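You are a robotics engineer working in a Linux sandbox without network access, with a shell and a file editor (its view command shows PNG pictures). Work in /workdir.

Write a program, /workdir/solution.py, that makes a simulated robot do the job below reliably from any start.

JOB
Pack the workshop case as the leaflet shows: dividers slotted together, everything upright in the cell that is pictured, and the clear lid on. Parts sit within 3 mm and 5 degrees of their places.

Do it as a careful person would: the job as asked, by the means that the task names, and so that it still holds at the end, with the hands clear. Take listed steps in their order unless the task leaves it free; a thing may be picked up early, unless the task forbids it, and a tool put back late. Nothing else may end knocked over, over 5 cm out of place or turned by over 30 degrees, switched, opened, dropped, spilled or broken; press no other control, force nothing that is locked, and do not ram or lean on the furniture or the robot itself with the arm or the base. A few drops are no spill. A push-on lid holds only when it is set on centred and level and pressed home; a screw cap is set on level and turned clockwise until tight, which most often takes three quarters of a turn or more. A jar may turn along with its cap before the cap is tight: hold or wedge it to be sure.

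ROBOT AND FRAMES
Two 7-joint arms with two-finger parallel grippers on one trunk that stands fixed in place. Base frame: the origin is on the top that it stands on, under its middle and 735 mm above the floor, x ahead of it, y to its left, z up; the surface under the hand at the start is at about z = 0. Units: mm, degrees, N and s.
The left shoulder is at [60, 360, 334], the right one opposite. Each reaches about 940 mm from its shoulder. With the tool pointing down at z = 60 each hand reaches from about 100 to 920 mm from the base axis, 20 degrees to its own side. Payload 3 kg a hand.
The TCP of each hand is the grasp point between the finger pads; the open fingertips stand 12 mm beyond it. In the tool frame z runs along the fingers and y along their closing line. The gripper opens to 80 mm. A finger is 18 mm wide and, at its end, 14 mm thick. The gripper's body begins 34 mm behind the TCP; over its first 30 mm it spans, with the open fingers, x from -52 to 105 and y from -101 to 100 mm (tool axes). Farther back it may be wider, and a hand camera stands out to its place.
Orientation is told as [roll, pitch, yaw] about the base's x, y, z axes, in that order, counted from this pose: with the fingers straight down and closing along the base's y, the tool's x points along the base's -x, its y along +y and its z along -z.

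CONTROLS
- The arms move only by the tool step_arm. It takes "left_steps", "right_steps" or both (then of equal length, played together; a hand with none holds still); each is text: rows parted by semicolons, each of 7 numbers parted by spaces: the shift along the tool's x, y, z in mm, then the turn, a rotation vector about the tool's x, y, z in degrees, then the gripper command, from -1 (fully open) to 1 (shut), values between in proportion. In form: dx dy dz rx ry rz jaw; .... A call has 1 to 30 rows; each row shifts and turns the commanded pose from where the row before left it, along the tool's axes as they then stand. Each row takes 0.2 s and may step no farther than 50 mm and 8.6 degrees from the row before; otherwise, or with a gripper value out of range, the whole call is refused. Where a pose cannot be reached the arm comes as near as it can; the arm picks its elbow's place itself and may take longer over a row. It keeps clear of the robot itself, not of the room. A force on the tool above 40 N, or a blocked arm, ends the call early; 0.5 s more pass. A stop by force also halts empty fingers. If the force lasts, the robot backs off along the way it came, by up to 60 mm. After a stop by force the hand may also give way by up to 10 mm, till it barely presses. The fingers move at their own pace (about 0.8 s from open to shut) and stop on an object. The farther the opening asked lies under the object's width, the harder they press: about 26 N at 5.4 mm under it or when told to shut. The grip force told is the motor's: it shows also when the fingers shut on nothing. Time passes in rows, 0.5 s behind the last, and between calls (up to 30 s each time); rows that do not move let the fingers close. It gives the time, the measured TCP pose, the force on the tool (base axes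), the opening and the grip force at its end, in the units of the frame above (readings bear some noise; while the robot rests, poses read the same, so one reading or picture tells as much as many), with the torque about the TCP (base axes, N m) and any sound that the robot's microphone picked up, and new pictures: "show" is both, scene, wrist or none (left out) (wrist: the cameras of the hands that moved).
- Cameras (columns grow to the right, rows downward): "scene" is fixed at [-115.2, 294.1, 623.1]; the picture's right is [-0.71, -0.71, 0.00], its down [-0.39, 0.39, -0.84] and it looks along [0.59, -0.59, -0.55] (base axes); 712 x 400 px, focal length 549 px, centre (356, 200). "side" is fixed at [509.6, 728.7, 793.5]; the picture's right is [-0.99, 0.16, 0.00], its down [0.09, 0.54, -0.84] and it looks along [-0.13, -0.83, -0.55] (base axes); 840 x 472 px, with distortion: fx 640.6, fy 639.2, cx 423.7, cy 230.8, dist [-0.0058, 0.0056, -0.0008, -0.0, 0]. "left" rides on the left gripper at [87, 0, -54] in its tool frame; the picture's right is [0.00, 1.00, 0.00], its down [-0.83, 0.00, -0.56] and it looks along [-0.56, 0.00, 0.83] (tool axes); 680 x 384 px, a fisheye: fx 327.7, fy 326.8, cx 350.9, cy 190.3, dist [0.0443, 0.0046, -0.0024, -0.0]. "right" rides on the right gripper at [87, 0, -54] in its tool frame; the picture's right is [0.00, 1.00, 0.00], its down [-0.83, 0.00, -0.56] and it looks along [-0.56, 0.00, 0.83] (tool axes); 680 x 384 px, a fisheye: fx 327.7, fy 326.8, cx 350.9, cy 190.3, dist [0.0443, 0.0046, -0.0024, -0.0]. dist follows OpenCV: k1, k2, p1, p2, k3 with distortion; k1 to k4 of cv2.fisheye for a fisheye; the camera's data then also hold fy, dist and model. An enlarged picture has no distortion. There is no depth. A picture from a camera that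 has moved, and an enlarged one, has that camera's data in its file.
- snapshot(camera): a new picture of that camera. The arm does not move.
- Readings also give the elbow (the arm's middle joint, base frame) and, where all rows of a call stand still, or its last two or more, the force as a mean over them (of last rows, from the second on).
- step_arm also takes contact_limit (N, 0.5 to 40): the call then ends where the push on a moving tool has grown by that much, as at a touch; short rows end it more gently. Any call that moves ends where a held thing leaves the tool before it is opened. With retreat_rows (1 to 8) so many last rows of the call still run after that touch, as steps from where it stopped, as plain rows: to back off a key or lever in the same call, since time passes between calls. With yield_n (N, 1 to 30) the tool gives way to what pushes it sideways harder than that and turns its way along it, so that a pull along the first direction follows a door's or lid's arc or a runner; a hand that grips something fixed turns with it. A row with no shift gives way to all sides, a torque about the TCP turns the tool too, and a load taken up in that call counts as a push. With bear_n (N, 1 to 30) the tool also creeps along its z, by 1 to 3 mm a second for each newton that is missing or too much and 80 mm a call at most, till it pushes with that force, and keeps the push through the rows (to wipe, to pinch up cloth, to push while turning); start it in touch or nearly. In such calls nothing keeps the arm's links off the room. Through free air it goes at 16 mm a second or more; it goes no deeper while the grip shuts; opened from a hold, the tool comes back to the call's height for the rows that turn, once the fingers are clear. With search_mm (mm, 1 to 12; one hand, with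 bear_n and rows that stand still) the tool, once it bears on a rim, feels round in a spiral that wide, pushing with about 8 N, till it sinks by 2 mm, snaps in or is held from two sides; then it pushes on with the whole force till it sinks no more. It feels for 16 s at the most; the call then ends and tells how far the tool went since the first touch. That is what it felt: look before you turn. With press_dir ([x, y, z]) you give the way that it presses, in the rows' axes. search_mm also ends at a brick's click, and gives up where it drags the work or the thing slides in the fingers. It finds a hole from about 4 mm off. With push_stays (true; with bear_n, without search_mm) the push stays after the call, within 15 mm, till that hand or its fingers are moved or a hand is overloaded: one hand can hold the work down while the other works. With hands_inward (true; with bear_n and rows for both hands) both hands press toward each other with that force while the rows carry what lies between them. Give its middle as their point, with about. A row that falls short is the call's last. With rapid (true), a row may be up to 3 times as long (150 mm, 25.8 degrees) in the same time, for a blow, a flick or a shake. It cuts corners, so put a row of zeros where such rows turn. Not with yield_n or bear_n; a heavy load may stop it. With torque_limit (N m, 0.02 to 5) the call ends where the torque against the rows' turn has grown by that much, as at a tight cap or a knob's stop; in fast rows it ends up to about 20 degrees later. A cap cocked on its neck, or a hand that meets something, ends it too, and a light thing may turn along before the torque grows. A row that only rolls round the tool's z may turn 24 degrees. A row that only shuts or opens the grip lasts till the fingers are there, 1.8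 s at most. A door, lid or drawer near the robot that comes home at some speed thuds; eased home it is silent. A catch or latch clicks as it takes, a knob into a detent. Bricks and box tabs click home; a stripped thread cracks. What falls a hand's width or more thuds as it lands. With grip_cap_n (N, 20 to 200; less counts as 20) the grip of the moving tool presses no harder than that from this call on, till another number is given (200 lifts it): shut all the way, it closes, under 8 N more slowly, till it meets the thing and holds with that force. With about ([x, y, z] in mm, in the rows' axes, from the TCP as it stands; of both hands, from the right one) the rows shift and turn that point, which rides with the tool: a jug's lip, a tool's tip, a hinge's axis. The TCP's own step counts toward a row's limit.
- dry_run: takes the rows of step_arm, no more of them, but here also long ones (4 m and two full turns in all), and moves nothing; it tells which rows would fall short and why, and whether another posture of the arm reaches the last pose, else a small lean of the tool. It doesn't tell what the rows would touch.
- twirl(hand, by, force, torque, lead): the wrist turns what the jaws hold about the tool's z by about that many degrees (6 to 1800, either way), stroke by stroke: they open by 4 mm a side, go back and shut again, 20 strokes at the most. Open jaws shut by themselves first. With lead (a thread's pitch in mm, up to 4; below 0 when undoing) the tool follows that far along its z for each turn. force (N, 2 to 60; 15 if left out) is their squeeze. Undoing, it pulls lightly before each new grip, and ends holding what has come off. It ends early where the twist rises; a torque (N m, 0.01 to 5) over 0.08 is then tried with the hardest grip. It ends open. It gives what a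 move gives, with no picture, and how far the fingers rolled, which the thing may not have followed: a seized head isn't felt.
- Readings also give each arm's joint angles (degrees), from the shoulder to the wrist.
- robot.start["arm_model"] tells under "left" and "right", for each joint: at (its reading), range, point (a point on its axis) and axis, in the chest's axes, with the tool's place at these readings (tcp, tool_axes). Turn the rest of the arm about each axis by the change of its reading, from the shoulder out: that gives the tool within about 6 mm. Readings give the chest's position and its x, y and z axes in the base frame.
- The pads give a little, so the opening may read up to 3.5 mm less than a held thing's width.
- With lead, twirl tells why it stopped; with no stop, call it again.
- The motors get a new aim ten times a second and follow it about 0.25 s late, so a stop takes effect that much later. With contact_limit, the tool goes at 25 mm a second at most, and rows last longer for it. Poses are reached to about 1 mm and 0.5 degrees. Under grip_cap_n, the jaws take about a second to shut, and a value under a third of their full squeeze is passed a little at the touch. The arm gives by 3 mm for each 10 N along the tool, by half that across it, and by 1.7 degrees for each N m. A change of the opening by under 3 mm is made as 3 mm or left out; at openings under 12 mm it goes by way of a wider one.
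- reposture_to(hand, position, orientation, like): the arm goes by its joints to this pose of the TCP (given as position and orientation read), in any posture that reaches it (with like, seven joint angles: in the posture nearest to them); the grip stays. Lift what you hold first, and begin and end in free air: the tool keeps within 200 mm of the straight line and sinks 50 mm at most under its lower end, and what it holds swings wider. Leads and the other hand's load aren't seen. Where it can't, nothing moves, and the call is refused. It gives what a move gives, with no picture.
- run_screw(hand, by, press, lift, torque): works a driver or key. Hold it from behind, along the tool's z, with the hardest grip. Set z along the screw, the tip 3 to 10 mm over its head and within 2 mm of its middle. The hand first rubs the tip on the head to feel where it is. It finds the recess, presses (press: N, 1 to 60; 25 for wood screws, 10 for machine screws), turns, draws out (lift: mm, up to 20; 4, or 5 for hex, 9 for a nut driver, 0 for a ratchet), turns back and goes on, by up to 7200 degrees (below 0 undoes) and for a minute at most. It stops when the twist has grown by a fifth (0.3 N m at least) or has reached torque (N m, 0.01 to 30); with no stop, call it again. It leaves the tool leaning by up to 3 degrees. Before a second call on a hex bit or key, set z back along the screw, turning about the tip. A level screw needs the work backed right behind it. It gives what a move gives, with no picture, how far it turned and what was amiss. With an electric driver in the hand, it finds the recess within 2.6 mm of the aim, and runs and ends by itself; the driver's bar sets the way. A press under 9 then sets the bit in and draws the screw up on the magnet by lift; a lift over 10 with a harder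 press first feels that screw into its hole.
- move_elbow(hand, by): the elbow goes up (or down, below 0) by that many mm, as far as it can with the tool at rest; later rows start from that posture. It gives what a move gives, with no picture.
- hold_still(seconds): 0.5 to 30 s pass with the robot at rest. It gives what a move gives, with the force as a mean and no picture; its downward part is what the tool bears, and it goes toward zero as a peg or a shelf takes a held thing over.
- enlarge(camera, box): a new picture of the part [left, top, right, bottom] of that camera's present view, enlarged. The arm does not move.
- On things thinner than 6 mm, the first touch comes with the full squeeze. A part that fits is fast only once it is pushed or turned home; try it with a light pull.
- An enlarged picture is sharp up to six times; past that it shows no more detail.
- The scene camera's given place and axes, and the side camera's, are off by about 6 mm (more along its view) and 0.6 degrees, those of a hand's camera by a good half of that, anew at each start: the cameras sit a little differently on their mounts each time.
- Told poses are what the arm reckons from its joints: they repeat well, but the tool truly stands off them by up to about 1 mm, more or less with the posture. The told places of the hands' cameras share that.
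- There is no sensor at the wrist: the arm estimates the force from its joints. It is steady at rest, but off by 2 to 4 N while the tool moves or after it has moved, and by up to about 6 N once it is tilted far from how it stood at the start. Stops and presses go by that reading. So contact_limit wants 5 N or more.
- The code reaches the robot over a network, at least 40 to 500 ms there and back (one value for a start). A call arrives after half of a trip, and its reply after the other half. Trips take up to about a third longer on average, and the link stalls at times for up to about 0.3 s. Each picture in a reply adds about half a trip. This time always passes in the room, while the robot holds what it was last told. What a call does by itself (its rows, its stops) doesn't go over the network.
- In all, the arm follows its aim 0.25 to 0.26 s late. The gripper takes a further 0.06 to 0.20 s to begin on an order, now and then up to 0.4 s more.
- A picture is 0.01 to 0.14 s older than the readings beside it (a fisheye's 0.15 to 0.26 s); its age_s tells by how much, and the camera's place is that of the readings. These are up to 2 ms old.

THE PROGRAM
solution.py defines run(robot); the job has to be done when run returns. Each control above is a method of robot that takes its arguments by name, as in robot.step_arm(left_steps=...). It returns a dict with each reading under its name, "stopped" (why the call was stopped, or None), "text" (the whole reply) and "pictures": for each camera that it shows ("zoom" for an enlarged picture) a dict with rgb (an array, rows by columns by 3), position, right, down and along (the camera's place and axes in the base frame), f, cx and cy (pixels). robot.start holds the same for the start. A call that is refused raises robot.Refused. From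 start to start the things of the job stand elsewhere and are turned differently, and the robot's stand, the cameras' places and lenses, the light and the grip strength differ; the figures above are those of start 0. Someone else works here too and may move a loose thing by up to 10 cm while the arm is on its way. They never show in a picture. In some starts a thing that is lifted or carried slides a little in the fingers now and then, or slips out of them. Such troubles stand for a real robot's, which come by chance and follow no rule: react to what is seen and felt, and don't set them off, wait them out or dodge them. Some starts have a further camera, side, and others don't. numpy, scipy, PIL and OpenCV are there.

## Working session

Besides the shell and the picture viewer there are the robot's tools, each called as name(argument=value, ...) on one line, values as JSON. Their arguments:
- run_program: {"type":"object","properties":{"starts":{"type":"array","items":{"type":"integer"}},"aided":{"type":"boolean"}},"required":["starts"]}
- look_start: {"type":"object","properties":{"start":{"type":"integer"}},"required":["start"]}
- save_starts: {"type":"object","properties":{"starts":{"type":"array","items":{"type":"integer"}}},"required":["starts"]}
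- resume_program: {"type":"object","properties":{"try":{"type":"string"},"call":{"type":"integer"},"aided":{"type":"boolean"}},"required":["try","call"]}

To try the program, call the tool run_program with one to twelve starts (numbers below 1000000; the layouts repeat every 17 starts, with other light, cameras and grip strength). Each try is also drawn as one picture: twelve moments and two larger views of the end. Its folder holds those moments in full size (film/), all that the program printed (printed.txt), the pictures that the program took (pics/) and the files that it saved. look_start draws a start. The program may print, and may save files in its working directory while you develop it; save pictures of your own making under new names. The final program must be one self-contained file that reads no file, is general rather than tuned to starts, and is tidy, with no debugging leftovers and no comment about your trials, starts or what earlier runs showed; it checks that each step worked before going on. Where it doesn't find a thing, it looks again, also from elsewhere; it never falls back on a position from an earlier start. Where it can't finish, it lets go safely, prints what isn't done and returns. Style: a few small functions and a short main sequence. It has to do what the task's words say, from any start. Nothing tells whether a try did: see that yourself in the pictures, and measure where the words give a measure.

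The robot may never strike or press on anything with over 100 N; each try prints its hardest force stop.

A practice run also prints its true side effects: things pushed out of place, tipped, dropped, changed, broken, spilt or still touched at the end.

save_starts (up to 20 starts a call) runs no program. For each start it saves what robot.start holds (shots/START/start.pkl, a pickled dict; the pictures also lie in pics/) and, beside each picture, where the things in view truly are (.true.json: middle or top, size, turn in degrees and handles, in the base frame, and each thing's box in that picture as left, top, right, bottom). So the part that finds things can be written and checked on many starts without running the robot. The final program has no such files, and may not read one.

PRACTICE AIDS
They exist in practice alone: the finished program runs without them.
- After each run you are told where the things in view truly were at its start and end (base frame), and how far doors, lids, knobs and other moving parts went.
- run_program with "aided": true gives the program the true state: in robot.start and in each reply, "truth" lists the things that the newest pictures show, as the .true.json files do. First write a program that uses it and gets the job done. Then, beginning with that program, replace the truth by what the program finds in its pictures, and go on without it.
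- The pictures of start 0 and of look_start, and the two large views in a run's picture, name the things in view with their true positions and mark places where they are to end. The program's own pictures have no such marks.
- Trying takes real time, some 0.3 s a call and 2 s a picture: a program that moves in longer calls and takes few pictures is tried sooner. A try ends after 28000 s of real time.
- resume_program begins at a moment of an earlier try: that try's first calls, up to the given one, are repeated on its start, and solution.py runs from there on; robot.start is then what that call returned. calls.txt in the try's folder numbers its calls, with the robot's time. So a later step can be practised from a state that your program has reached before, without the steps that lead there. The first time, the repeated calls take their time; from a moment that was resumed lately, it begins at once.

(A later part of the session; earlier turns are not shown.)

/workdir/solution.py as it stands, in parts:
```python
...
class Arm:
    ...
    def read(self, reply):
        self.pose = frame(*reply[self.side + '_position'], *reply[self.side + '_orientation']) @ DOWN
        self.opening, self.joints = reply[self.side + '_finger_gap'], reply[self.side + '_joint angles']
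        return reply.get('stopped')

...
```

View /workdir/runs/069_start715/film.png

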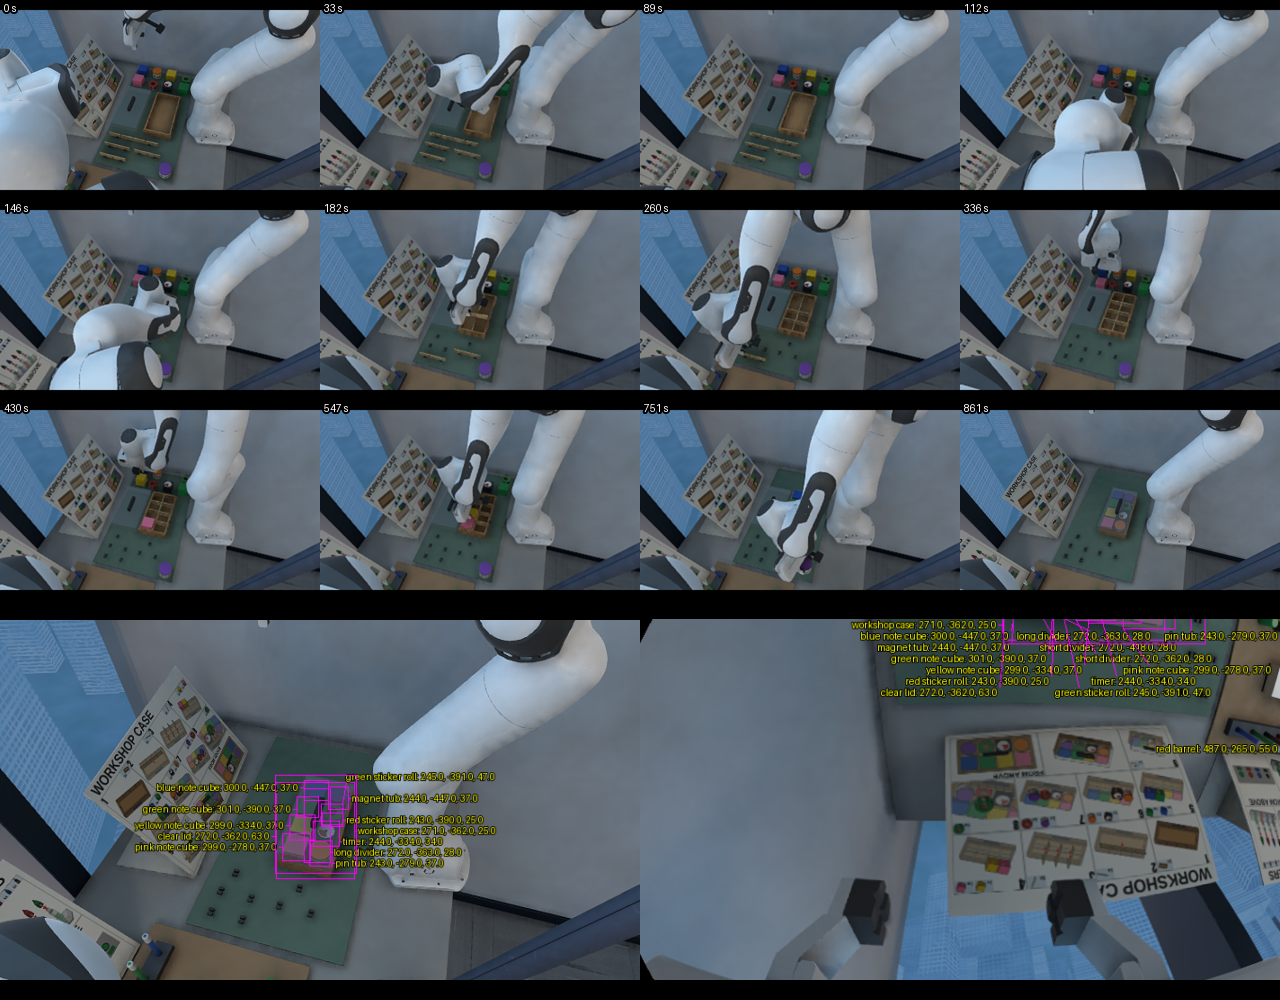

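run_program(starts=[726,727,728,729,730,732,733,734,735,736,749,752])

```text
start 726: the program ran to its end; ended at 656 s after 452 calls; force stops 0; side effects: none; picture: runs/070_start726/film.png
truly, at the start (base frame, mm): workshop case middle [307.0, -370.0, 25.0], turned -90.0 degrees; long divider middle [402.0, -205.0, 22.0], turned 0.0 degrees; short divider middle [457.0, -155.0, 22.0], turned 0.0 degrees; short divider middle [457.0, -105.0, 22.0], turned 0.0 degrees; short divider middle [322.0, -155.0, 22.0], turned 0.0 degrees; pink note cube middle [492.0, -550.0, 31.0], turned -90.0 degrees; yellow note cube middle [327.0, -632.0, 31.0], turned -90.0 degrees; green note cube middle [242.0, -550.0, 31.0], turned -90.0 degrees; blue note cube middle [492.0, -632.0, 31.0], turned -90.0 degrees; pin tub middle [409.0, -632.0, 31.0], turned -90.0 degrees; timer middle [327.0, -550.0, 28.0], turned -90.0 degrees; magnet tub middle [232.0, -102.0, 31.0], turned -90.0 degrees; red sticker roll middle [409.0, -550.0, 19.0], turned -90.0 degrees; green sticker roll middle [242.0, -632.0, 19.0], turned -90.0 degrees; clear lid middle [467.0, -370.0, 37.0], turned -90.0 degrees; blue ink cartridge middle [487.0, 15.0, 60.0], turned -90.0 degrees
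truly, at the end (base frame, mm): workshop case middle [305.0, -371.0, 25.0], turned -91.0 degrees; long divider middle [306.0, -371.0, 28.0], turned -91.0 degrees; short divider middle [306.0, -370.0, 28.0], turned -1.0 degrees; short divider middle [305.0, -426.0, 28.0], turned -1.0 degrees; short divider middle [306.0, -314.0, 28.0], turned -1.0 degrees; pink note cube middle [335.0, -286.0, 37.0], turned -91.0 degrees; yellow note cube middle [334.0, -343.0, 37.0], turned -91.0 degrees; green note cube middle [334.0, -399.0, 37.0], turned -90.0 degrees; blue note cube middle [332.0, -455.0, 37.0], turned -2.0 degrees; pin tub middle [278.0, -286.0, 37.0], turned -135.0 degrees; timer middle [277.0, -342.0, 34.0], turned -91.0 degrees; magnet tub middle [275.0, -454.0, 37.0], turned -88.0 degrees; red sticker roll middle [277.0, -398.0, 25.0], turned -91.0 degrees; green sticker roll middle [278.0, -399.0, 47.0], turned -124.0 degrees; clear lid middle [305.0, -370.0, 63.0], turned -91.0 degrees; red barrel middle [487.0, 265.0, 55.0], turned -90.0 degrees
The case is packed and its lid is on.

start 727: the program ran to its end; ended at 618 s after 453 calls; force stops 0; side effects: none; picture: runs/070_start727/film.png
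truly, at the start (base frame, mm): workshop case middle [307.0, -370.0, 25.0], turned -90.0 degrees; long divider middle [402.0, -205.0, 22.0], turned 0.0 degrees; short divider middle [457.0, -155.0, 22.0], turned 0.0 degrees; short divider middle [457.0, -105.0, 22.0], turned 0.0 degrees; short divider middle [322.0, -155.0, 22.0], turned 0.0 degrees; pink note cube middle [492.0, -550.0, 31.0], turned -90.0 degrees; yellow note cube middle [327.0, -632.0, 31.0], turned -90.0 degrees; green note cube middle [242.0, -550.0, 31.0], turned -90.0 degrees; blue note cube middle [492.0, -632.0, 31.0], turned -90.0 degrees; pin tub middle [409.0, -632.0, 31.0], turned -90.0 degrees; timer middle [327.0, -550.0, 28.0], turned -90.0 degrees; magnet tub middle [232.0, -102.0, 31.0], turned -90.0 degrees; red sticker roll middle [409.0, -550.0, 19.0], turned -90.0 degrees; green sticker roll middle [242.0, -632.0, 19.0], turned -90.0 degrees; clear lid middle [467.0, -370.0, 37.0], turned -90.0 degrees; blue ink cartridge middle [487.0, 15.0, 60.0], turned -90.0 degrees
truly, at the end (base frame, mm): workshop case middle [304.0, -372.0, 25.0], turned -91.0 degrees; long divider middle [305.0, -372.0, 28.0], turned -91.0 degrees; short divider middle [304.0, -372.0, 28.0], turned -1.0 degrees; short divider middle [304.0, -428.0, 28.0], turned -1.0 degrees; short divider middle [305.0, -316.0, 28.0], turned -1.0 degrees; pink note cube middle [334.0, -288.0, 37.0], turned -91.0 degrees; yellow note cube middle [332.0, -344.0, 37.0], turned -91.0 degrees; green note cube middle [332.0, -400.0, 37.0], turned -91.0 degrees; blue note cube middle [331.0, -457.0, 37.0], turned -1.0 degrees; pin tub middle [277.0, -288.0, 37.0], turned -136.0 degrees; timer middle [277.0, -343.0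, 34.0], turned -91.0 degrees; magnet tub middle [275.0, -455.0, 37.0], turned -88.0 degrees; red sticker roll middle [276.0, -400.0, 25.0], turned -90.0 degrees; green sticker roll middle [277.0, -399.0, 47.0], turned -118.0 degrees; clear lid middle [305.0, -372.0, 63.0], turned -91.0 degrees; red barrel middle [487.0, 265.0, 55.0], turned -90.0 degrees
The case is packed and its lid is on.

start 728: the program ran to its end; ended at 736 s after 467 calls; force stops 0; side effects: none; picture: runs/070_start728/film.png
truly, at the start (base frame, mm): workshop case middle [307.0, -370.0, 25.0], turned -90.0 degrees; long divider middle [402.0, -205.0, 22.0], turned 0.0 degrees; short divider middle [457.0, -155.0, 22.0], turned 0.0 degrees; short divider middle [457.0, -105.0, 22.0], turned 0.0 degrees; short divider middle [322.0, -155.0, 22.0], turned 0.0 degrees; pink note cube middle [492.0, -550.0, 31.0], turned -90.0 degrees; yellow note cube middle [327.0, -632.0, 31.0], turned -90.0 degrees; green note cube middle [242.0, -550.0, 31.0], turned -90.0 degrees; blue note cube middle [492.0, -632.0, 31.0], turned -90.0 degrees; pin tub middle [409.0, -632.0, 31.0], turned -90.0 degrees; timer middle [327.0, -550.0, 28.0], turned -90.0 degrees; magnet tub middle [232.0, -102.0, 31.0], turned -90.0 degrees; red sticker roll middle [409.0, -550.0, 19.0], turned -90.0 degrees; green sticker roll middle [242.0, -632.0, 19.0], turned -90.0 degrees; clear lid middle [467.0, -370.0, 37.0], turned -90.0 degrees; blue ink cartridge middle [487.0, 15.0, 60.0], turned -90.0 degrees
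truly, at the end (base frame, mm): workshop case middle [303.0, -369.0, 25.0], turned -90.0 degrees; long divider middle [304.0, -369.0, 28.0], turned -90.0 degrees; short divider middle [304.0, -313.0, 28.0], turned 0.0 degrees; short divider middle [304.0, -425.0, 28.0], turned 0.0 degrees; short divider middle [304.0, -369.0, 28.0], turned 0.0 degrees; pink note cube middle [331.0, -284.0, 37.0], turned -89.0 degrees; yellow note cube middle [332.0, -340.0, 37.0], turned -90.0 degrees; green note cube middle [332.0, -397.0, 37.0], turned -90.0 degrees; blue note cube middle [332.0, -454.0, 37.0], turned 0.0 degrees; pin tub middle [276.0, -285.0, 37.0], turned -121.0 degrees; timer middle [275.0, -341.0, 34.0], turned -89.0 degrees; magnet tub middle [275.0, -453.0, 37.0], turned -90.0 degrees; red sticker roll middle [276.0, -397.0, 25.0], turned -90.0 degrees; green sticker roll middle [277.0, -397.0, 47.0], turned -116.0 degrees; clear lid middle [303.0, -369.0, 63.0], turned -90.0 degrees; red barrel middle [487.0, 265.0, 55.0], turned -90.0 degrees
the pin tub is not where it was looked for
The case is packed and its lid is on.

start 729: the program ran to its end; ended at 807 s after 452 calls; force stops 0; side effects: none; picture: runs/070_start729/film.png
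truly, at the start (base frame, mm): workshop case middle [307.0, -370.0, 25.0], turned -90.0 degrees; long divider middle [402.0, -205.0, 22.0], turned 0.0 degrees; short divider middle [457.0, -155.0, 22.0], turned 0.0 degrees; short divider middle [457.0, -105.0, 22.0], turned 0.0 degrees; short divider middle [322.0, -155.0, 22.0], turned 0.0 degrees; pink note cube middle [492.0, -550.0, 31.0], turned -90.0 degrees; yellow note cube middle [327.0, -632.0, 31.0], turned -90.0 degrees; green note cube middle [242.0, -550.0, 31.0], turned -90.0 degrees; blue note cube middle [492.0, -632.0, 31.0], turned -90.0 degrees; pin tub middle [409.0, -632.0, 31.0], turned -90.0 degrees; timer middle [327.0, -550.0, 28.0], turned -90.0 degrees; magnet tub middle [232.0, -102.0, 31.0], turned -90.0 degrees; red sticker roll middle [409.0, -550.0, 19.0], turned -90.0 degrees; green sticker roll middle [242.0, -632.0, 19.0], turned -90.0 degrees; clear lid middle [467.0, -370.0, 37.0], turned -90.0 degrees; blue ink cartridge middle [487.0, 15.0, 60.0], turned -90.0 degrees
truly, at the end (base frame, mm): workshop case middle [304.0, -370.0, 25.0], turned -91.0 degrees; long divider middle [304.0, -370.0, 28.0], turned -91.0 degrees; short divider middle [306.0, -314.0, 28.0], turned -1.0 degrees; short divider middle [304.0, -426.0, 28.0], turned -1.0 degrees; short divider middle [305.0, -370.0, 28.0], turned -1.0 degrees; pink note cube middle [334.0, -287.0, 37.0], turned -91.0 degrees; yellow note cube middle [333.0, -343.0, 37.0], turned -91.0 degrees; green note cube middle [332.0, -399.0, 37.0], turned -91.0 degrees; blue note cube middle [330.0, -456.0, 37.0], turned 0.0 degrees; pin tub middle [278.0, -284.0, 37.0], turned -121.0 degrees; timer middle [277.0, -341.0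, 34.0], turned -92.0 degrees; magnet tub middle [273.0, -453.0, 37.0], turned -92.0 degrees; red sticker roll middle [276.0, -398.0, 25.0], turned -91.0 degrees; green sticker roll middle [276.0, -397.0, 47.0], turned -116.0 degrees; clear lid middle [305.0, -370.0, 63.0], turned -91.0 degrees; red barrel middle [487.0, 265.0, 55.0], turned -90.0 degrees
The case is packed and its lid is on.

start 730: the program ran to its end; ended at 696 s after 495 calls; force stops 0; side effects: none; picture: runs/070_start730/film.png
truly, at the start (base frame, mm): workshop case middle [307.0, -370.0, 25.0], turned -90.0 degrees; long divider middle [402.0, -205.0, 22.0], turned 0.0 degrees; short divider middle [457.0, -155.0, 22.0], turned 0.0 degrees; short divider middle [457.0, -105.0, 22.0], turned 0.0 degrees; short divider middle [322.0, -155.0, 22.0], turned 0.0 degrees; pink note cube middle [492.0, -550.0, 31.0], turned -90.0 degrees; yellow note cube middle [327.0, -632.0, 31.0], turned -90.0 degrees; green note cube middle [242.0, -550.0, 31.0], turned -90.0 degrees; blue note cube middle [492.0, -632.0, 31.0], turned -90.0 degrees; pin tub middle [409.0, -632.0, 31.0], turned -90.0 degrees; timer middle [327.0, -550.0, 28.0], turned -90.0 degrees; magnet tub middle [232.0, -102.0, 31.0], turned -90.0 degrees; red sticker roll middle [409.0, -550.0, 19.0], turned -90.0 degrees; green sticker roll middle [242.0, -632.0, 19.0], turned -90.0 degrees; clear lid middle [467.0, -370.0, 37.0], turned -90.0 degrees; blue ink cartridge middle [487.0, 15.0, 60.0], turned -90.0 degrees
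truly, at the end (base frame, mm): workshop case middle [305.0, -372.0, 25.0], turned -91.0 degrees; long divider middle [306.0, -372.0, 28.0], turned -91.0 degrees; short divider middle [306.0, -316.0, 28.0], turned -1.0 degrees; short divider middle [305.0, -428.0, 28.0], turned -1.0 degrees; short divider middle [306.0, -372.0, 28.0], turned 0.0 degrees; pink note cube middle [335.0, -288.0, 37.0], turned -91.0 degrees; yellow note cube middle [334.0, -345.0, 37.0], turned -91.0 degrees; green note cube middle [333.0, -400.0, 37.0], turned -91.0 degrees; blue note cube middle [333.0, -457.0, 37.0], turned 0.0 degrees; pin tub middle [278.0, -288.0, 37.0], turned -122.0 degrees; timer middle [278.0, -343.0, 34.0], turned -91.0 degrees; magnet tub middle [275.0, -455.0, 37.0], turned -91.0 degrees; red sticker roll middle [278.0, -400.0, 25.0], turned -90.0 degrees; green sticker roll middle [277.0, -400.0, 47.0], turned -124.0 degrees; clear lid middle [306.0, -372.0, 63.0], turned -91.0 degrees; red barrel middle [487.0, 265.0, 55.0], turned -90.0 degrees
the yellow cube has left the hand
The case is packed and its lid is on.

start 732: the program ran to its end; ended at 715 s after 489 calls; force stops 0; side effects: none; picture: runs/070_start732/film.png
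truly, at the start (base frame, mm): workshop case middle [250.0, -363.0, 25.0], turned -89.0 degrees; long divider middle [343.0, -197.0, 22.0], turned 1.0 degrees; short divider middle [397.0, -146.0, 22.0], turned 1.0 degrees; short divider middle [396.0, -96.0, 22.0], turned 1.0 degrees; short divider middle [262.0, -148.0, 22.0], turned 1.0 degrees; pink note cube middle [437.0, -541.0, 31.0], turned -89.0 degrees; yellow note cube middle [273.0, -625.0, 31.0], turned -89.0 degrees; green note cube middle [187.0, -544.0, 31.0], turned -89.0 degrees; blue note cube middle [438.0, -623.0, 31.0], turned -89.0 degrees; pin tub middle [355.0, -624.0, 31.0], turned -89.0 degrees; timer middle [272.0, -543.0, 28.0], turned -89.0 degrees; magnet tub middle [171.0, -96.0, 31.0], turned -89.0 degrees; red sticker roll middle [354.0, -542.0, 19.0], turned -89.0 degrees; green sticker roll middle [188.0, -626.0, 19.0], turned -89.0 degrees; clear lid middle [410.0, -361.0, 37.0], turned -89.0 degrees; blue ink cartridge middle [487.0, 15.0, 60.0], turned -90.0 degrees
truly, at the end (base frame, mm): workshop case middle [270.0, -362.0, 25.0], turned -90.0 degrees; long divider middle [271.0, -362.0, 28.0], turned -90.0 degrees; short divider middle [271.0, -306.0, 28.0], turned 0.0 degrees; short divider middle [271.0, -418.0, 28.0], turned 0.0 degrees; short divider middle [270.0, -362.0, 28.0], turned 1.0 degrees; pink note cube middle [299.0, -278.0, 37.0], turned -89.0 degrees; yellow note cube middle [298.0, -334.0, 37.0], turned -180.0 degrees; green note cube middle [298.0, -390.0, 37.0], turned -90.0 degrees; blue note cube middle [299.0, -446.0, 37.0], turned 90.0 degrees; pin tub middle [241.0, -278.0, 37.0], turned -119.0 degrees; timer middle [241.0, -334.0, 34.0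], turned -90.0 degrees; magnet tub middle [243.0, -447.0, 37.0], turned -89.0 degrees; red sticker roll middle [242.0, -390.0, 25.0], turned -88.0 degrees; green sticker roll middle [244.0, -389.0, 47.0], turned -89.0 degrees; clear lid middle [271.0, -362.0, 63.0], turned -90.0 degrees; red barrel middle [487.0, 265.0, 55.0], turned -90.0 degrees
The case is packed and its lid is on.

start 733: the program ran to its end; ended at 730 s after 497 calls; force stops 0; side effects: none; picture: runs/070_start733/film.png
truly, at the start (base frame, mm): workshop case middle [287.0, -369.0, 25.0], turned -89.0 degrees; long divider middle [379.0, -203.0, 22.0], turned 1.0 degrees; short divider middle [433.0, -152.0, 22.0], turned 1.0 degrees; short divider middle [432.0, -102.0, 22.0], turned 1.0 degrees; short divider middle [298.0, -154.0, 22.0], turned 1.0 degrees; pink note cube middle [475.0, -546.0, 31.0], turned -89.0 degrees; yellow note cube middle [312.0, -631.0, 31.0], turned -89.0 degrees; green note cube middle [225.0, -550.0, 31.0], turned -89.0 degrees; blue note cube middle [477.0, -628.0, 31.0], turned -89.0 degrees; pin tub middle [394.0, -629.0, 31.0], turned -89.0 degrees; timer middle [310.0, -549.0, 28.0], turned -89.0 degrees; magnet tub middle [207.0, -103.0, 31.0], turned -89.0 degrees; red sticker roll middle [392.0, -547.0, 19.0], turned -89.0 degrees; green sticker roll middle [227.0, -632.0, 19.0], turned -89.0 degrees; clear lid middle [447.0, -366.0, 37.0], turned -89.0 degrees; blue ink cartridge middle [487.0, 15.0, 60.0], turned -90.0 degrees
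truly, at the end (base frame, mm): workshop case middle [285.0, -368.0, 25.0], turned -89.0 degrees; long divider middle [286.0, -368.0, 28.0], turned -89.0 degrees; short divider middle [286.0, -368.0, 28.0], turned 1.0 degrees; short divider middle [286.0, -424.0, 28.0], turned 1.0 degrees; short divider middle [285.0, -312.0, 28.0], turned 1.0 degrees; pink note cube middle [312.0, -284.0, 37.0], turned -90.0 degrees; yellow note cube middle [313.0, -340.0, 37.0], turned -179.0 degrees; green note cube middle [313.0, -396.0, 37.0], turned -89.0 degrees; blue note cube middle [315.0, -451.0, 37.0], turned 91.0 degrees; pin tub middle [258.0, -283.0, 37.0], turned -134.0 degrees; timer middle [257.0, -340.0, 34.0], turned -89.0 degrees; magnet tub middle [257.0, -453.0, 37.0], turned -89.0 degrees; red sticker roll middle [257.0, -397.0, 25.0], turned -84.0 degrees; green sticker roll middle [257.0, -397.0, 47.0], turned -124.0 degrees; clear lid middle [286.0, -369.0, 63.0], turned -89.0 degrees; red barrel middle [487.0, 265.0, 55.0], turned -90.0 degrees
the green roll has left the hand
The case is packed and its lid is on.

start 734: the program ran to its end; ended at 875 s after 550 calls; force stops 0; side effects: none; picture: runs/070_start734/film.png
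truly, at the start (base frame, mm): workshop case middle [298.0, -374.0, 25.0], turned -88.0 degrees; long divider middle [389.0, -207.0, 22.0], turned 2.0 degrees; short divider middle [442.0, -155.0, 22.0], turned 2.0 degrees; short divider middle [441.0, -105.0, 22.0], turned 2.0 degrees; short divider middle [307.0, -159.0, 22.0], turned 2.0 degrees; pink note cube middle [488.0, -549.0, 31.0], turned -88.0 degrees; yellow note cube middle [326.0, -636.0, 31.0], turned -88.0 degrees; green note cube middle [238.0, -556.0, 31.0], turned -88.0 degrees; blue note cube middle [490.0, -631.0, 31.0], turned -88.0 degrees; pin tub middle [407.0, -633.0, 31.0], turned -88.0 degrees; timer middle [323.0, -554.0, 28.0], turned -88.0 degrees; magnet tub middle [216.0, -109.0, 31.0], turned -88.0 degrees; red sticker roll middle [405.0, -551.0, 19.0], turned -88.0 degrees; green sticker roll middle [241.0, -638.0, 19.0], turned -88.0 degrees; clear lid middle [458.0, -370.0, 37.0], turned -88.0 degrees; blue ink cartridge middle [487.0, 15.0, 60.0], turned -90.0 degrees
truly, at the end (base frame, mm): workshop case middle [296.0, -376.0, 25.0], turned -88.0 degrees; long divider middle [296.0, -376.0, 28.0], turned -88.0 degrees; short divider middle [298.0, -432.0, 28.0], turned 1.0 degrees; short divider middle [296.0, -376.0, 28.0], turned 2.0 degrees; short divider middle [294.0, -320.0, 28.0], turned 2.0 degrees; pink note cube middle [321.0, -291.0, 37.0], turned -88.0 degrees; yellow note cube middle [323.0, -347.0, 37.0], turned -179.0 degrees; green note cube middle [324.0, -403.0, 37.0], turned -88.0 degrees; blue note cube middle [327.0, -460.0, 37.0], turned 2.0 degrees; pin tub middle [266.0, -293.0, 37.0], turned -132.0 degrees; timer middle [265.0, -349.0, 34.0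], turned -88.0 degrees; magnet tub middle [269.0, -461.0, 37.0], turned -84.0 degrees; red sticker roll middle [269.0, -405.0, 25.0], turned -89.0 degrees; green sticker roll middle [269.0, -405.0, 47.0], turned -99.0 degrees; clear lid middle [296.0, -377.0, 63.0], turned -89.0 degrees; red barrel middle [487.0, 265.0, 55.0], turned -90.0 degrees
the long divider has left the hand
the red roll has left the hand
The case is packed and its lid is on.

start 735: the program ran to its end; ended at 644 s after 465 calls; force stops 0; side effects: none; picture: runs/070_start735/film.png
truly, at the start (base frame, mm): workshop case middle [263.0, -375.0, 25.0], turned -88.0 degrees; long divider middle [353.0, -207.0, 22.0], turned 2.0 degrees; short divider middle [407.0, -156.0, 22.0], turned 2.0 degrees; short divider middle [406.0, -106.0, 22.0], turned 2.0 degrees; short divider middle [272.0, -160.0, 22.0], turned 2.0 degrees; pink note cube middle [453.0, -550.0, 31.0], turned -88.0 degrees; yellow note cube middle [291.0, -636.0, 31.0], turned -88.0 degrees; green note cube middle [204.0, -557.0, 31.0], turned -88.0 degrees; blue note cube middle [456.0, -631.0, 31.0], turned -88.0 degrees; pin tub middle [373.0, -634.0, 31.0], turned -88.0 degrees; timer middle [289.0, -554.0, 28.0], turned -88.0 degrees; magnet tub middle [181.0, -109.0, 31.0], turned -88.0 degrees; red sticker roll middle [370.0, -552.0, 19.0], turned -88.0 degrees; green sticker roll middle [206.0, -639.0, 19.0], turned -88.0 degrees; clear lid middle [423.0, -370.0, 37.0], turned -88.0 degrees; blue ink cartridge middle [487.0, 15.0, 60.0], turned -90.0 degrees
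truly, at the end (base frame, mm): workshop case middle [284.0, -373.0, 25.0], turned -88.0 degrees; long divider middle [284.0, -373.0, 28.0], turned -88.0 degrees; short divider middle [283.0, -317.0, 28.0], turned 2.0 degrees; short divider middle [284.0, -373.0, 28.0], turned 2.0 degrees; short divider middle [286.0, -429.0, 28.0], turned 2.0 degrees; pink note cube middle [309.0, -288.0, 37.0], turned -88.0 degrees; yellow note cube middle [311.0, -344.0, 37.0], turned -178.0 degrees; green note cube middle [313.0, -400.0, 37.0], turned -88.0 degrees; blue note cube middle [314.0, -456.0, 37.0], turned 92.0 degrees; pin tub middle [253.0, -290.0, 37.0], turned -132.0 degrees; timer middle [255.0, -346.0, 34.0], turned -88.0 degrees; magnet tub middle [260.0, -458.0, 37.0], turned -90.0 degrees; red sticker roll middle [256.0, -402.0, 25.0], turned -88.0 degrees; green sticker roll middle [258.0, -402.0, 47.0], turned -104.0 degrees; clear lid middle [285.0, -374.0, 63.0], turned -88.0 degrees; red barrel middle [487.0, 265.0, 55.0], turned -90.0 degrees
The case is packed and its lid is on.

start 736: the program ran to its end; ended at 770 s after 496 calls; force stops 0; side effects: none; picture: runs/070_start736/film.png
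truly, at the start (base frame, mm): workshop case middle [290.0, -374.0, 25.0], turned -89.0 degrees; long divider middle [382.0, -208.0, 22.0], turned 1.0 degrees; short divider middle [436.0, -157.0, 22.0], turned 1.0 degrees; short divider middle [435.0, -107.0, 22.0], turned 1.0 degrees; short divider middle [301.0, -159.0, 22.0], turned 1.0 degrees; pink note cube middle [478.0, -551.0, 31.0], turned -89.0 degrees; yellow note cube middle [315.0, -636.0, 31.0], turned -89.0 degrees; green note cube middle [228.0, -556.0, 31.0], turned -89.0 degrees; blue note cube middle [480.0, -633.0, 31.0], turned -89.0 degrees; pin tub middle [397.0, -635.0, 31.0], turned -89.0 degrees; timer middle [313.0, -554.0, 28.0], turned -89.0 degrees; magnet tub middle [210.0, -108.0, 31.0], turned -89.0 degrees; red sticker roll middle [395.0, -553.0, 19.0], turned -89.0 degrees; green sticker roll middle [230.0, -638.0, 19.0], turned -89.0 degrees; clear lid middle [450.0, -372.0, 37.0], turned -89.0 degrees; blue ink cartridge middle [487.0, 15.0, 60.0], turned -90.0 degrees
truly, at the end (base frame, mm): workshop case middle [289.0, -376.0, 25.0], turned -89.0 degrees; long divider middle [289.0, -376.0, 28.0], turned -89.0 degrees; short divider middle [289.0, -376.0, 28.0], turned 1.0 degrees; short divider middle [290.0, -432.0, 28.0], turned 1.0 degrees; short divider middle [288.0, -320.0, 28.0], turned 1.0 degrees; pink note cube middle [315.0, -291.0, 37.0], turned -89.0 degrees; yellow note cube middle [315.0, -347.0, 37.0], turned -179.0 degrees; green note cube middle [318.0, -402.0, 37.0], turned -89.0 degrees; blue note cube middle [318.0, -459.0, 37.0], turned 91.0 degrees; pin tub middle [260.0, -293.0, 37.0], turned -143.0 degrees; timer middle [261.0, -348.0,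 34.0], turned -89.0 degrees; magnet tub middle [261.0, -461.0, 37.0], turned -90.0 degrees; red sticker roll middle [262.0, -404.0, 25.0], turned -88.0 degrees; green sticker roll middle [262.0, -403.0, 47.0], turned -108.0 degrees; clear lid middle [289.0, -376.0, 63.0], turned -89.0 degrees; red barrel middle [487.0, 265.0, 55.0], turned -90.0 degrees
the pin tub has left the hand
The case is packed and its lid is on.

start 749: the program ran to its end; ended at 641 s after 464 calls; force stops 0; side effects: none; picture: runs/070_start749/film.png
truly, at the start (base frame, mm): workshop case middle [250.0, -363.0, 25.0], turned -89.0 degrees; long divider middle [343.0, -197.0, 22.0], turned 1.0 degrees; short divider middle [397.0, -146.0, 22.0], turned 1.0 degrees; short divider middle [396.0, -96.0, 22.0], turned 1.0 degrees; short divider middle [262.0, -148.0, 22.0], turned 1.0 degrees; pink note cube middle [437.0, -541.0, 31.0], turned -89.0 degrees; yellow note cube middle [273.0, -625.0, 31.0], turned -89.0 degrees; green note cube middle [187.0, -544.0, 31.0], turned -89.0 degrees; blue note cube middle [438.0, -623.0, 31.0], turned -89.0 degrees; pin tub middle [355.0, -624.0, 31.0], turned -89.0 degrees; timer middle [272.0, -543.0, 28.0], turned -89.0 degrees; magnet tub middle [171.0, -96.0, 31.0], turned -89.0 degrees; red sticker roll middle [354.0, -542.0, 19.0], turned -89.0 degrees; green sticker roll middle [188.0, -626.0, 19.0], turned -89.0 degrees; clear lid middle [410.0, -361.0, 37.0], turned -89.0 degrees; blue ink cartridge middle [487.0, 15.0, 60.0], turned -90.0 degrees
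truly, at the end (base frame, mm): workshop case middle [271.0, -362.0, 25.0], turned -89.0 degrees; long divider middle [270.0, -362.0, 28.0], turned -89.0 degrees; short divider middle [270.0, -305.0, 28.0], turned 1.0 degrees; short divider middle [271.0, -417.0, 28.0], turned 1.0 degrees; short divider middle [271.0, -361.0, 28.0], turned 1.0 degrees; pink note cube middle [297.0, -276.0, 37.0], turned -89.0 degrees; yellow note cube middle [298.0, -332.0, 37.0], turned -179.0 degrees; green note cube middle [297.0, -389.0, 37.0], turned -89.0 degrees; blue note cube middle [300.0, -446.0, 37.0], turned 91.0 degrees; pin tub middle [242.0, -278.0, 37.0], turned -120.0 degrees; timer middle [241.0, -332.0, 34.0], turned -89.0 degrees; magnet tub middle [243.0, -446.0, 37.0], turned -89.0 degrees; red sticker roll middle [243.0, -390.0, 25.0], turned -89.0 degrees; green sticker roll middle [242.0, -391.0, 47.0], turned -89.0 degrees; clear lid middle [270.0, -361.0, 63.0], turned -89.0 degrees; red barrel middle [487.0, 265.0, 55.0], turned -90.0 degrees
The case is packed and its lid is on.

start 752: the program ran to its end; ended at 1234 s after 635 calls; force stops 0; side effects: none; picture: runs/070_start752/film.png
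truly, at the start (base frame, mm): workshop case middle [263.0, -375.0, 25.0], turned -88.0 degrees; long divider middle [353.0, -207.0, 22.0], turned 2.0 degrees; short divider middle [407.0, -156.0, 22.0], turned 2.0 degrees; short divider middle [406.0, -106.0, 22.0], turned 2.0 degrees; short divider middle [272.0, -160.0, 22.0], turned 2.0 degrees; pink note cube middle [453.0, -550.0, 31.0], turned -88.0 degrees; yellow note cube middle [291.0, -636.0, 31.0], turned -88.0 degrees; green note cube middle [203.0, -557.0, 31.0], turned -88.0 degrees; blue note cube middle [456.0, -632.0, 31.0], turned -88.0 degrees; pin tub middle [373.0, -634.0, 31.0], turned -88.0 degrees; timer middle [288.0, -554.0, 28.0], turned -88.0 degrees; magnet tub middle [181.0, -109.0, 31.0], turned -88.0 degrees; red sticker roll middle [370.0, -552.0, 19.0], turned -88.0 degrees; green sticker roll middle [206.0, -639.0, 19.0], turned -88.0 degrees; clear lid middle [423.0, -370.0, 37.0], turned -88.0 degrees; blue ink cartridge middle [487.0, 15.0, 60.0], turned -90.0 degrees
truly, at the end (base frame, mm): workshop case middle [283.0, -377.0, 25.0], turned -89.0 degrees; long divider middle [283.0, -377.0, 28.0], turned -89.0 degrees; short divider middle [282.0, -321.0, 28.0], turned 1.0 degrees; short divider middle [284.0, -376.0, 28.0], turned 1.0 degrees; short divider middle [285.0, -432.0, 28.0], turned 1.0 degrees; pink note cube middle [310.0, -291.0, 37.0], turned -88.0 degrees; yellow note cube middle [311.0, -348.0, 37.0], turned -179.0 degrees; green note cube middle [312.0, -403.0, 37.0], turned -88.0 degrees; blue note cube middle [314.0, -460.0, 37.0], turned 91.0 degrees; pin tub middle [254.0, -293.0, 37.0], turned -117.0 degrees; timer middle [254.0, -350.0,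 34.0], turned -89.0 degrees; magnet tub middle [256.0, -461.0, 37.0], turned -87.0 degrees; red sticker roll middle [256.0, -405.0, 25.0], turned -85.0 degrees; green sticker roll middle [257.0, -405.0, 47.0], turned -88.0 degrees; clear lid middle [283.0, -377.0, 63.0], turned -89.0 degrees; red barrel middle [487.0, 265.0, 55.0], turned -90.0 degrees
the blue cube has left the hand
no grip brings the blue cube to its place
no grip brings the blue cube to its place
no grip brings the blue cube to its place
the pin tub lies askew in its cell
the pin tub lies askew in its cell
The case is packed and its lid is on.
```

```bash
cd /workdir && cmp solution.py runs/070_start752/solution.py && cmp solution.py runs/069_start714/solution.py && echo same file && cat > v/end070.py <<'E'
import numpy as np
D = {
726:"305 -371 306 -371 306 -314 306 -370 305 -426 335 -286 334 -343 334 -399 332 -455 278 -286 277 -342 275 -454 277 -398 278 -399 305 -370",
727:"304 -372 305 -372 305 -316 304 -372 304 -428 334 -288 332 -344 332 -400 331 -457 277 -288 277 -343 275 -455 276 -400 277 -399 305 -372",
728:"303 -369 304 -369 304 -313 304 -369 304 -425 331 -284 332 -340 332 -397 332 -454 276 -285 275 -341 275 -453 276 -397 277 -397 303 -369",
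729:"304 -370 304 -370 306 -314 305 -370 304 -426 334 -287 333 -343 332 -399 330 -456 278 -284 277 -341 273 -453 276 -398 276 -397 305 -370",
730:"305 -372 306 -372 306 -316 306 -372 305 -428 335 -288 334 -345 333 -400 333 -457 278 -288 278 -343 275 -455 278 -400 277 -400 306 -372",
732:"270 -362 271 -362 271 -306 270 -362 271 -418 299 -278 298 -334 298 -390 299 -446 241 -278 241 -334 243 -447 242 -390 244 -389 271 -362",
733:"285 -368 286 -368 285 -312 286 -368 286 -424 312 -284 313 -340 313 -396 315 -451 258 -283 257 -340 257 -453 257 -397 257 -397 286 -369",
734:"296 -376 296 -376 294 -320 296 -376 298 -432 321 -291 323 -347 324 -403 327 -460 266 -293 265 -349 269 -461 269 -405 269 -405 296 -377",
735:"284 -373 284 -373 283 -317 284 -373 286 -429 309 -288 311 -344 313 -400 314 -456 253 -290 255 -346 260 -458 256 -402 258 -402 285 -374",
736:"289 -376 289 -376 288 -320 289 -376 290 -432 315 -291 315 -347 318 -402 318 -459 260 -293 261 -348 261 -461 262 -404 262 -403 289 -376",
749:"271 -362 270 -362 270 -305 271 -361 271 -417 297 -276 298 -332 297 -389 300 -446 242 -278 241 -332 243 -446 243 -390 242 -391 270 -361",
752:"283 -377 283 -377 282 -321 284 -376 285 -432 310 -291 311 -348 312 -403 314 -460 254 -293 254 -350 256 -461 256 -405 257 -405 283 -377"}
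Y = dict(zip(D, (-91,-91,-90,-91,-91,-90,-89,-88,-88,-89,-89,-89)))
exec(open('v/end069.py').read().split('-90,-90)))\n')[1])
E
python3 v/end070.py; grep -v "step_arm\|hold_still\|enlarge" runs/070_start752/calls.txt | head; python3 - <<'E'
import re
L=[l.split() for l in open('/workdir/runs/070_start752/calls.txt') if re.match(r'\d+ ',l)]
t=[float(l[1]) for l in L]
print([(int(L[i+1][0]), round(t[i]), round(t[i+1]-t[i])) for i in range(len(t)-1) if t[i+1]-t[i]>14])
E
ls runs/070_start752/film
```

```text
same file
726 worst 1.6 pink | about the dividers' mean: 1.4 groll
727 worst 1.6 groll | about the dividers' mean: 1.2 groll
728 worst 2.0 groll | about the dividers' mean: 1.3 pink
729 worst 1.6 magnet | about the dividers' mean: 2.2 magnet
730 worst 1.6 red | about the dividers' mean: 1.2 magnet
732 worst 2.2 groll | about the dividers' mean: 1.7 groll
733 worst 2.9 pin | about the dividers' mean: 2.4 pin
734 worst 2.0 timer | about the dividers' mean: 2.0 timer
735 worst 1.4 lid | about the dividers' mean: 1.3 lid
736 worst 1.6 yellow | about the dividers' mean: 1.6 yellow
749 worst 2.9 timer | about the dividers' mean: 2.2 timer
752 worst 1.6 blue | about the dividers' mean: 1.3 timer
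34 84.5 s reposture_to
567 1117.7 s reposture_to
575 1143.4 s reposture_to
[(25, 47, 21), (284, 484, 20), (296, 518, 29), (311, 571, 21), (326, 616, 19), (341, 659, 20), (356, 703, 18), (367, 735, 26), (378, 775, 26), (389, 815, 24)]
00_0s.png
01_43s.png
02_99s.png
03_140s.png
04_195s.png
05_275s.png
06_381s.png
07_547s.png
08_801s.png
09_936s.png
10_1100s.png
11_1234s.png
```

View /workdir/runs/070_start752/film.png

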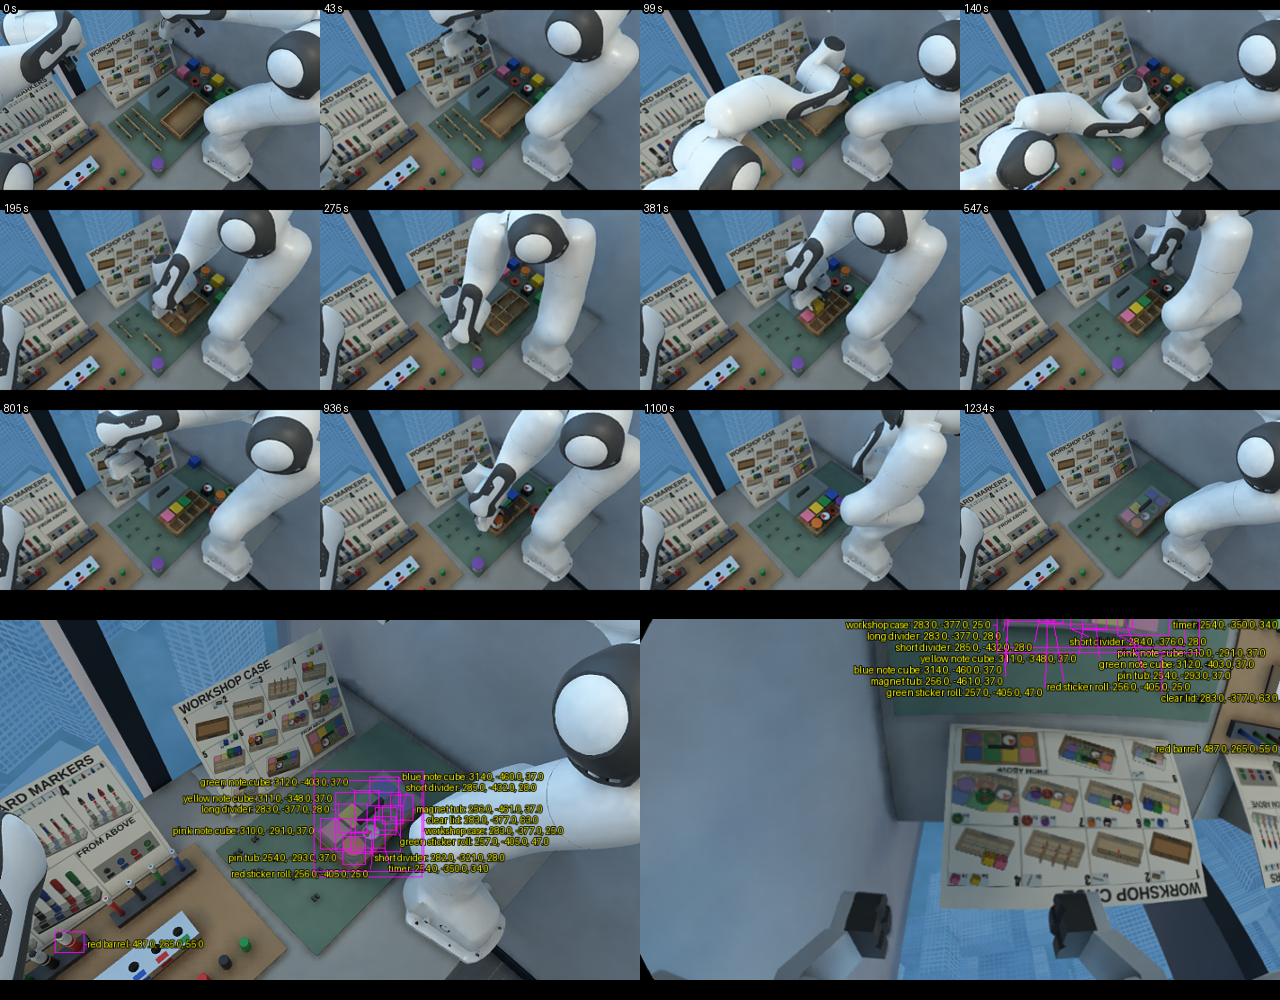

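```bash
cd /workdir && cp solution.py v/final_070.py && cat mc.py | head -60 && cat > solution.py <<'E'
def run(robot):
    robot.snapshot(camera='scene')
E
```

```text
"""offline planner check: mc.py [n seed]"""
import time, sys, pickle, random
exec(''.join(open(f'src/{n}.py').read() for n in ('1_things', '2_vision', '3_arm', '4_plan', '5_job')))
note = lambda *a: None
class Rb:
    class Refused(Exception): pass
START = pickle.load(open('shots/0/start.pkl', 'rb'))
B = {0: (307, -370, 0), 1: (250, -363, 1), 2: (287, -369, 1.3), 3: (298, -374, 1.6), 4: (263, -375, 1.9), 5: (290, -375, .9)}
LF = {0: (544, -371, 0), 1: (521, -373, 5.5), 2: (545, -370, 0), 3: (545, -370, 0), 4: (527, -362, -2), 5: (546, -393, 0)}
N = dict(zip(['case', 'long divider', 's0', 's1', 's2', 'pink cube', 'yellow cube', 'green cube', 'blue cube', 'timer', 'pin tub', 'red roll', 'magnet tub', 'green roll', 'lid'],
 [(307,-370,90),(402,-205,0),(457,-105,0),(457,-155,0),(322,-155,0),(492,-550,0),(327,-632,0),(242,-550,0),(492,-632,0),(327,-550,-90),(409,-632,0),(409,-550,0),(232,-102,0),(242,-632,0),(467,-370,-90)]))
FAKE = View.__new__(View); FAKE.camera = frame(300, -370, 500) @ DOWN; FAKE.f = 300; FAKE.centre = np.array([300, 300]); FAKE.rgb = np.ones((600, 600, 3), np.float32)
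class Sim(Job):
    def use(s, arm): pass
    def withdraw(s): pass
    def survey(s): pass
    def draw_case(s, arm, start, end, goal):
        s.out.append("DRAW %s %s" % (arm.side[0], figures(inv(s.case.pose) @ goal)[[0, 1, 5]].round().astype(int))); s.locate(s.case, goal)
    def pick(s, part, plan):
        if s.tick(part): raise Trouble('moved')
        arm = plan.arm; arm.pose = part.pose @ frame(yaw=plan.twist) @ plan.grip; arm.load = part; arm.grip = inv(plan.grip)
        s.out.append('%s %s ψ%.0f θ%.0f' % (part.name[:7], arm.side[0], arm.heading(arm.pose), figures(arm.pose @ DOWN)[4]))
    def put_in(s, arm, turn, drop):
        if s.tick(s.case): raise Trouble('case moved')
        p = arm.load; p.pose = s.case.pose @ p.place @ turn; s.packed.append(p); arm.load = None
        s.out[-1] += '→%.0f d%.0f' % (arm.heading(p.pose @ inv(arm.grip)), drop)
    def set_down(s, arm, spots=()):
        part = arm.load
        if part.thin: s.out.append('DIVIDER DOWN'); raise RuntimeError('divider')
        for spot in chain(spots, s.free_spots(part)):
            turn, drop = plan_release(arm, spot, s.obstacles()) or (None, np.inf)
            if drop < 3: part.pose = spot @ turn; arm.load = None; s.out[-1] += '→ASIDE%s' % spot[:2, 3].round(); return
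        raise Trouble('no room')
    def tick(s, nxt):
        s.n += 1
        if s.n != s.when: return
        for _ in range(300):
            th = random.choice([nxt] * 20 + [s.case] + [t for t in s.loose() if not t.thin])
            if th.thin: continue
            a, d = random.uniform(0, 6.283), random.uniform(28, 100)
            pose = frame(d * np.cos(a), d * np.sin(a)) @ th.pose @ frame(yaw=random.uniform(-s.turn, s.turn) * (1 if th.small else .3))
            g = np.array(list(product(np.linspace(-.5, .5, 60) * (th.size[0] + 10), np.linspace(-.5, .5, 30) * (th.size[1] + 10), [0]))); g = apply(pose, g)
            loc = apply(inv(s.board), g)
            if np.any(np.abs(loc[:, 0] - 60) > 175) or np.any(np.abs(loc[:, 1]) > 320): continue
            if any(np.any(depth_inside((0, 0, *o.size[:2], 0, 0, 0), o.pose, g)[0] >= 0) for o in [s.case] + s.loose() if o is not th): continue
            if np.any(depth_inside(s.leaflet.blocks[0], s.leaflet.pose, g)[0] >= 0): continue
            s.locate(th, pose); s.out.append('<%s to %s>' % (th.name, figures(pose)[[0, 1, 5]].round())); return True
def setup(lay, when):
    rb = Rb(); rb.start = START; j = Sim(rb); j.out = []; j.n = 0; j.when = when; k = 0; j.turn = 15
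    j.board = frame(*B[lay][:2], yaw=B[lay][2])
    for th in [j.case] + j.parts:
        n = N[th.name] if th.name in N else N['s%d' % k]; k += th.name not in N
        th.pose = j.board @ frame(n[0] - 307, n[1] + 370, 8 + th.size[2], yaw=n[2] + 180 * (th is j.case))
    j.leaflet.pose = frame(*LF[lay][:2], yaw=LF[lay][2]); j.take_stock(FAKE)
    return j
def finish(j):
    import io, contextlib
    for p in j.parts:
        f = io.StringIO()
        try:
```

resume_program(try="070_start752", call=378, aided=true)

```text
start 752: the program ran to its end; ended at 802 s after 1 calls; force stops 0; side effects: none; picture: runs/071_start752/film.png
truly, at the start (base frame, mm): workshop case middle [263.0, -375.0, 25.0], turned -88.0 degrees; long divider middle [353.0, -207.0, 22.0], turned 2.0 degrees; short divider middle [407.0, -156.0, 22.0], turned 2.0 degrees; short divider middle [406.0, -106.0, 22.0], turned 2.0 degrees; short divider middle [272.0, -160.0, 22.0], turned 2.0 degrees; pink note cube middle [453.0, -550.0, 31.0], turned -88.0 degrees; yellow note cube middle [291.0, -636.0, 31.0], turned -88.0 degrees; green note cube middle [203.0, -557.0, 31.0], turned -88.0 degrees; blue note cube middle [456.0, -632.0, 31.0], turned -88.0 degrees; pin tub middle [373.0, -634.0, 31.0], turned -88.0 degrees; timer middle [288.0, -554.0, 28.0], turned -88.0 degrees; magnet tub middle [181.0, -109.0, 31.0], turned -88.0 degrees; red sticker roll middle [370.0, -552.0, 19.0], turned -88.0 degrees; green sticker roll middle [206.0, -639.0, 19.0], turned -88.0 degrees; clear lid middle [423.0, -370.0, 37.0], turned -88.0 degrees; blue ink cartridge middle [487.0, 15.0, 60.0], turned -90.0 degrees
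truly, at the end (base frame, mm): workshop case middle [283.0, -377.0, 25.0], turned -89.0 degrees; long divider middle [283.0, -377.0, 28.0], turned -89.0 degrees; short divider middle [282.0, -321.0, 28.0], turned 1.0 degrees; short divider middle [284.0, -376.0, 28.0], turned 1.0 degrees; short divider middle [285.0, -432.0, 28.0], turned 1.0 degrees; pink note cube middle [310.0, -291.0, 37.0], turned -88.0 degrees; yellow note cube middle [311.0, -348.0, 37.0], turned -179.0 degrees; green note cube middle [312.0, -403.0, 37.0], turned -88.0 degrees; blue note cube middle [463.0, -652.0, 31.0], turned -93.0 degrees; pin tub middle [218.0, -566.0, 31.0], turned -117.0 degrees; timer middle [288.0, -554.0, 28.0], turned -88.0 degrees; magnet tub middle [181.0, -109.0, 31.0], turned -88.0 degrees; red sticker roll middle [182.0, -493.0, 19.0], turned -86.0 degrees; green sticker roll middle [206.0, -639.0, 19.0], turned -88.0 degrees; clear lid middle [423.0, -370.0, 37.0], turned -88.0 degrees; red barrel middle [487.0, 265.0, 55.0], turned -90.0 degrees
```

```bash
cd /workdir && cp v/final_070.py solution.py && cmp solution.py runs/070_start752/solution.py && echo restored
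```

```text
restored
```

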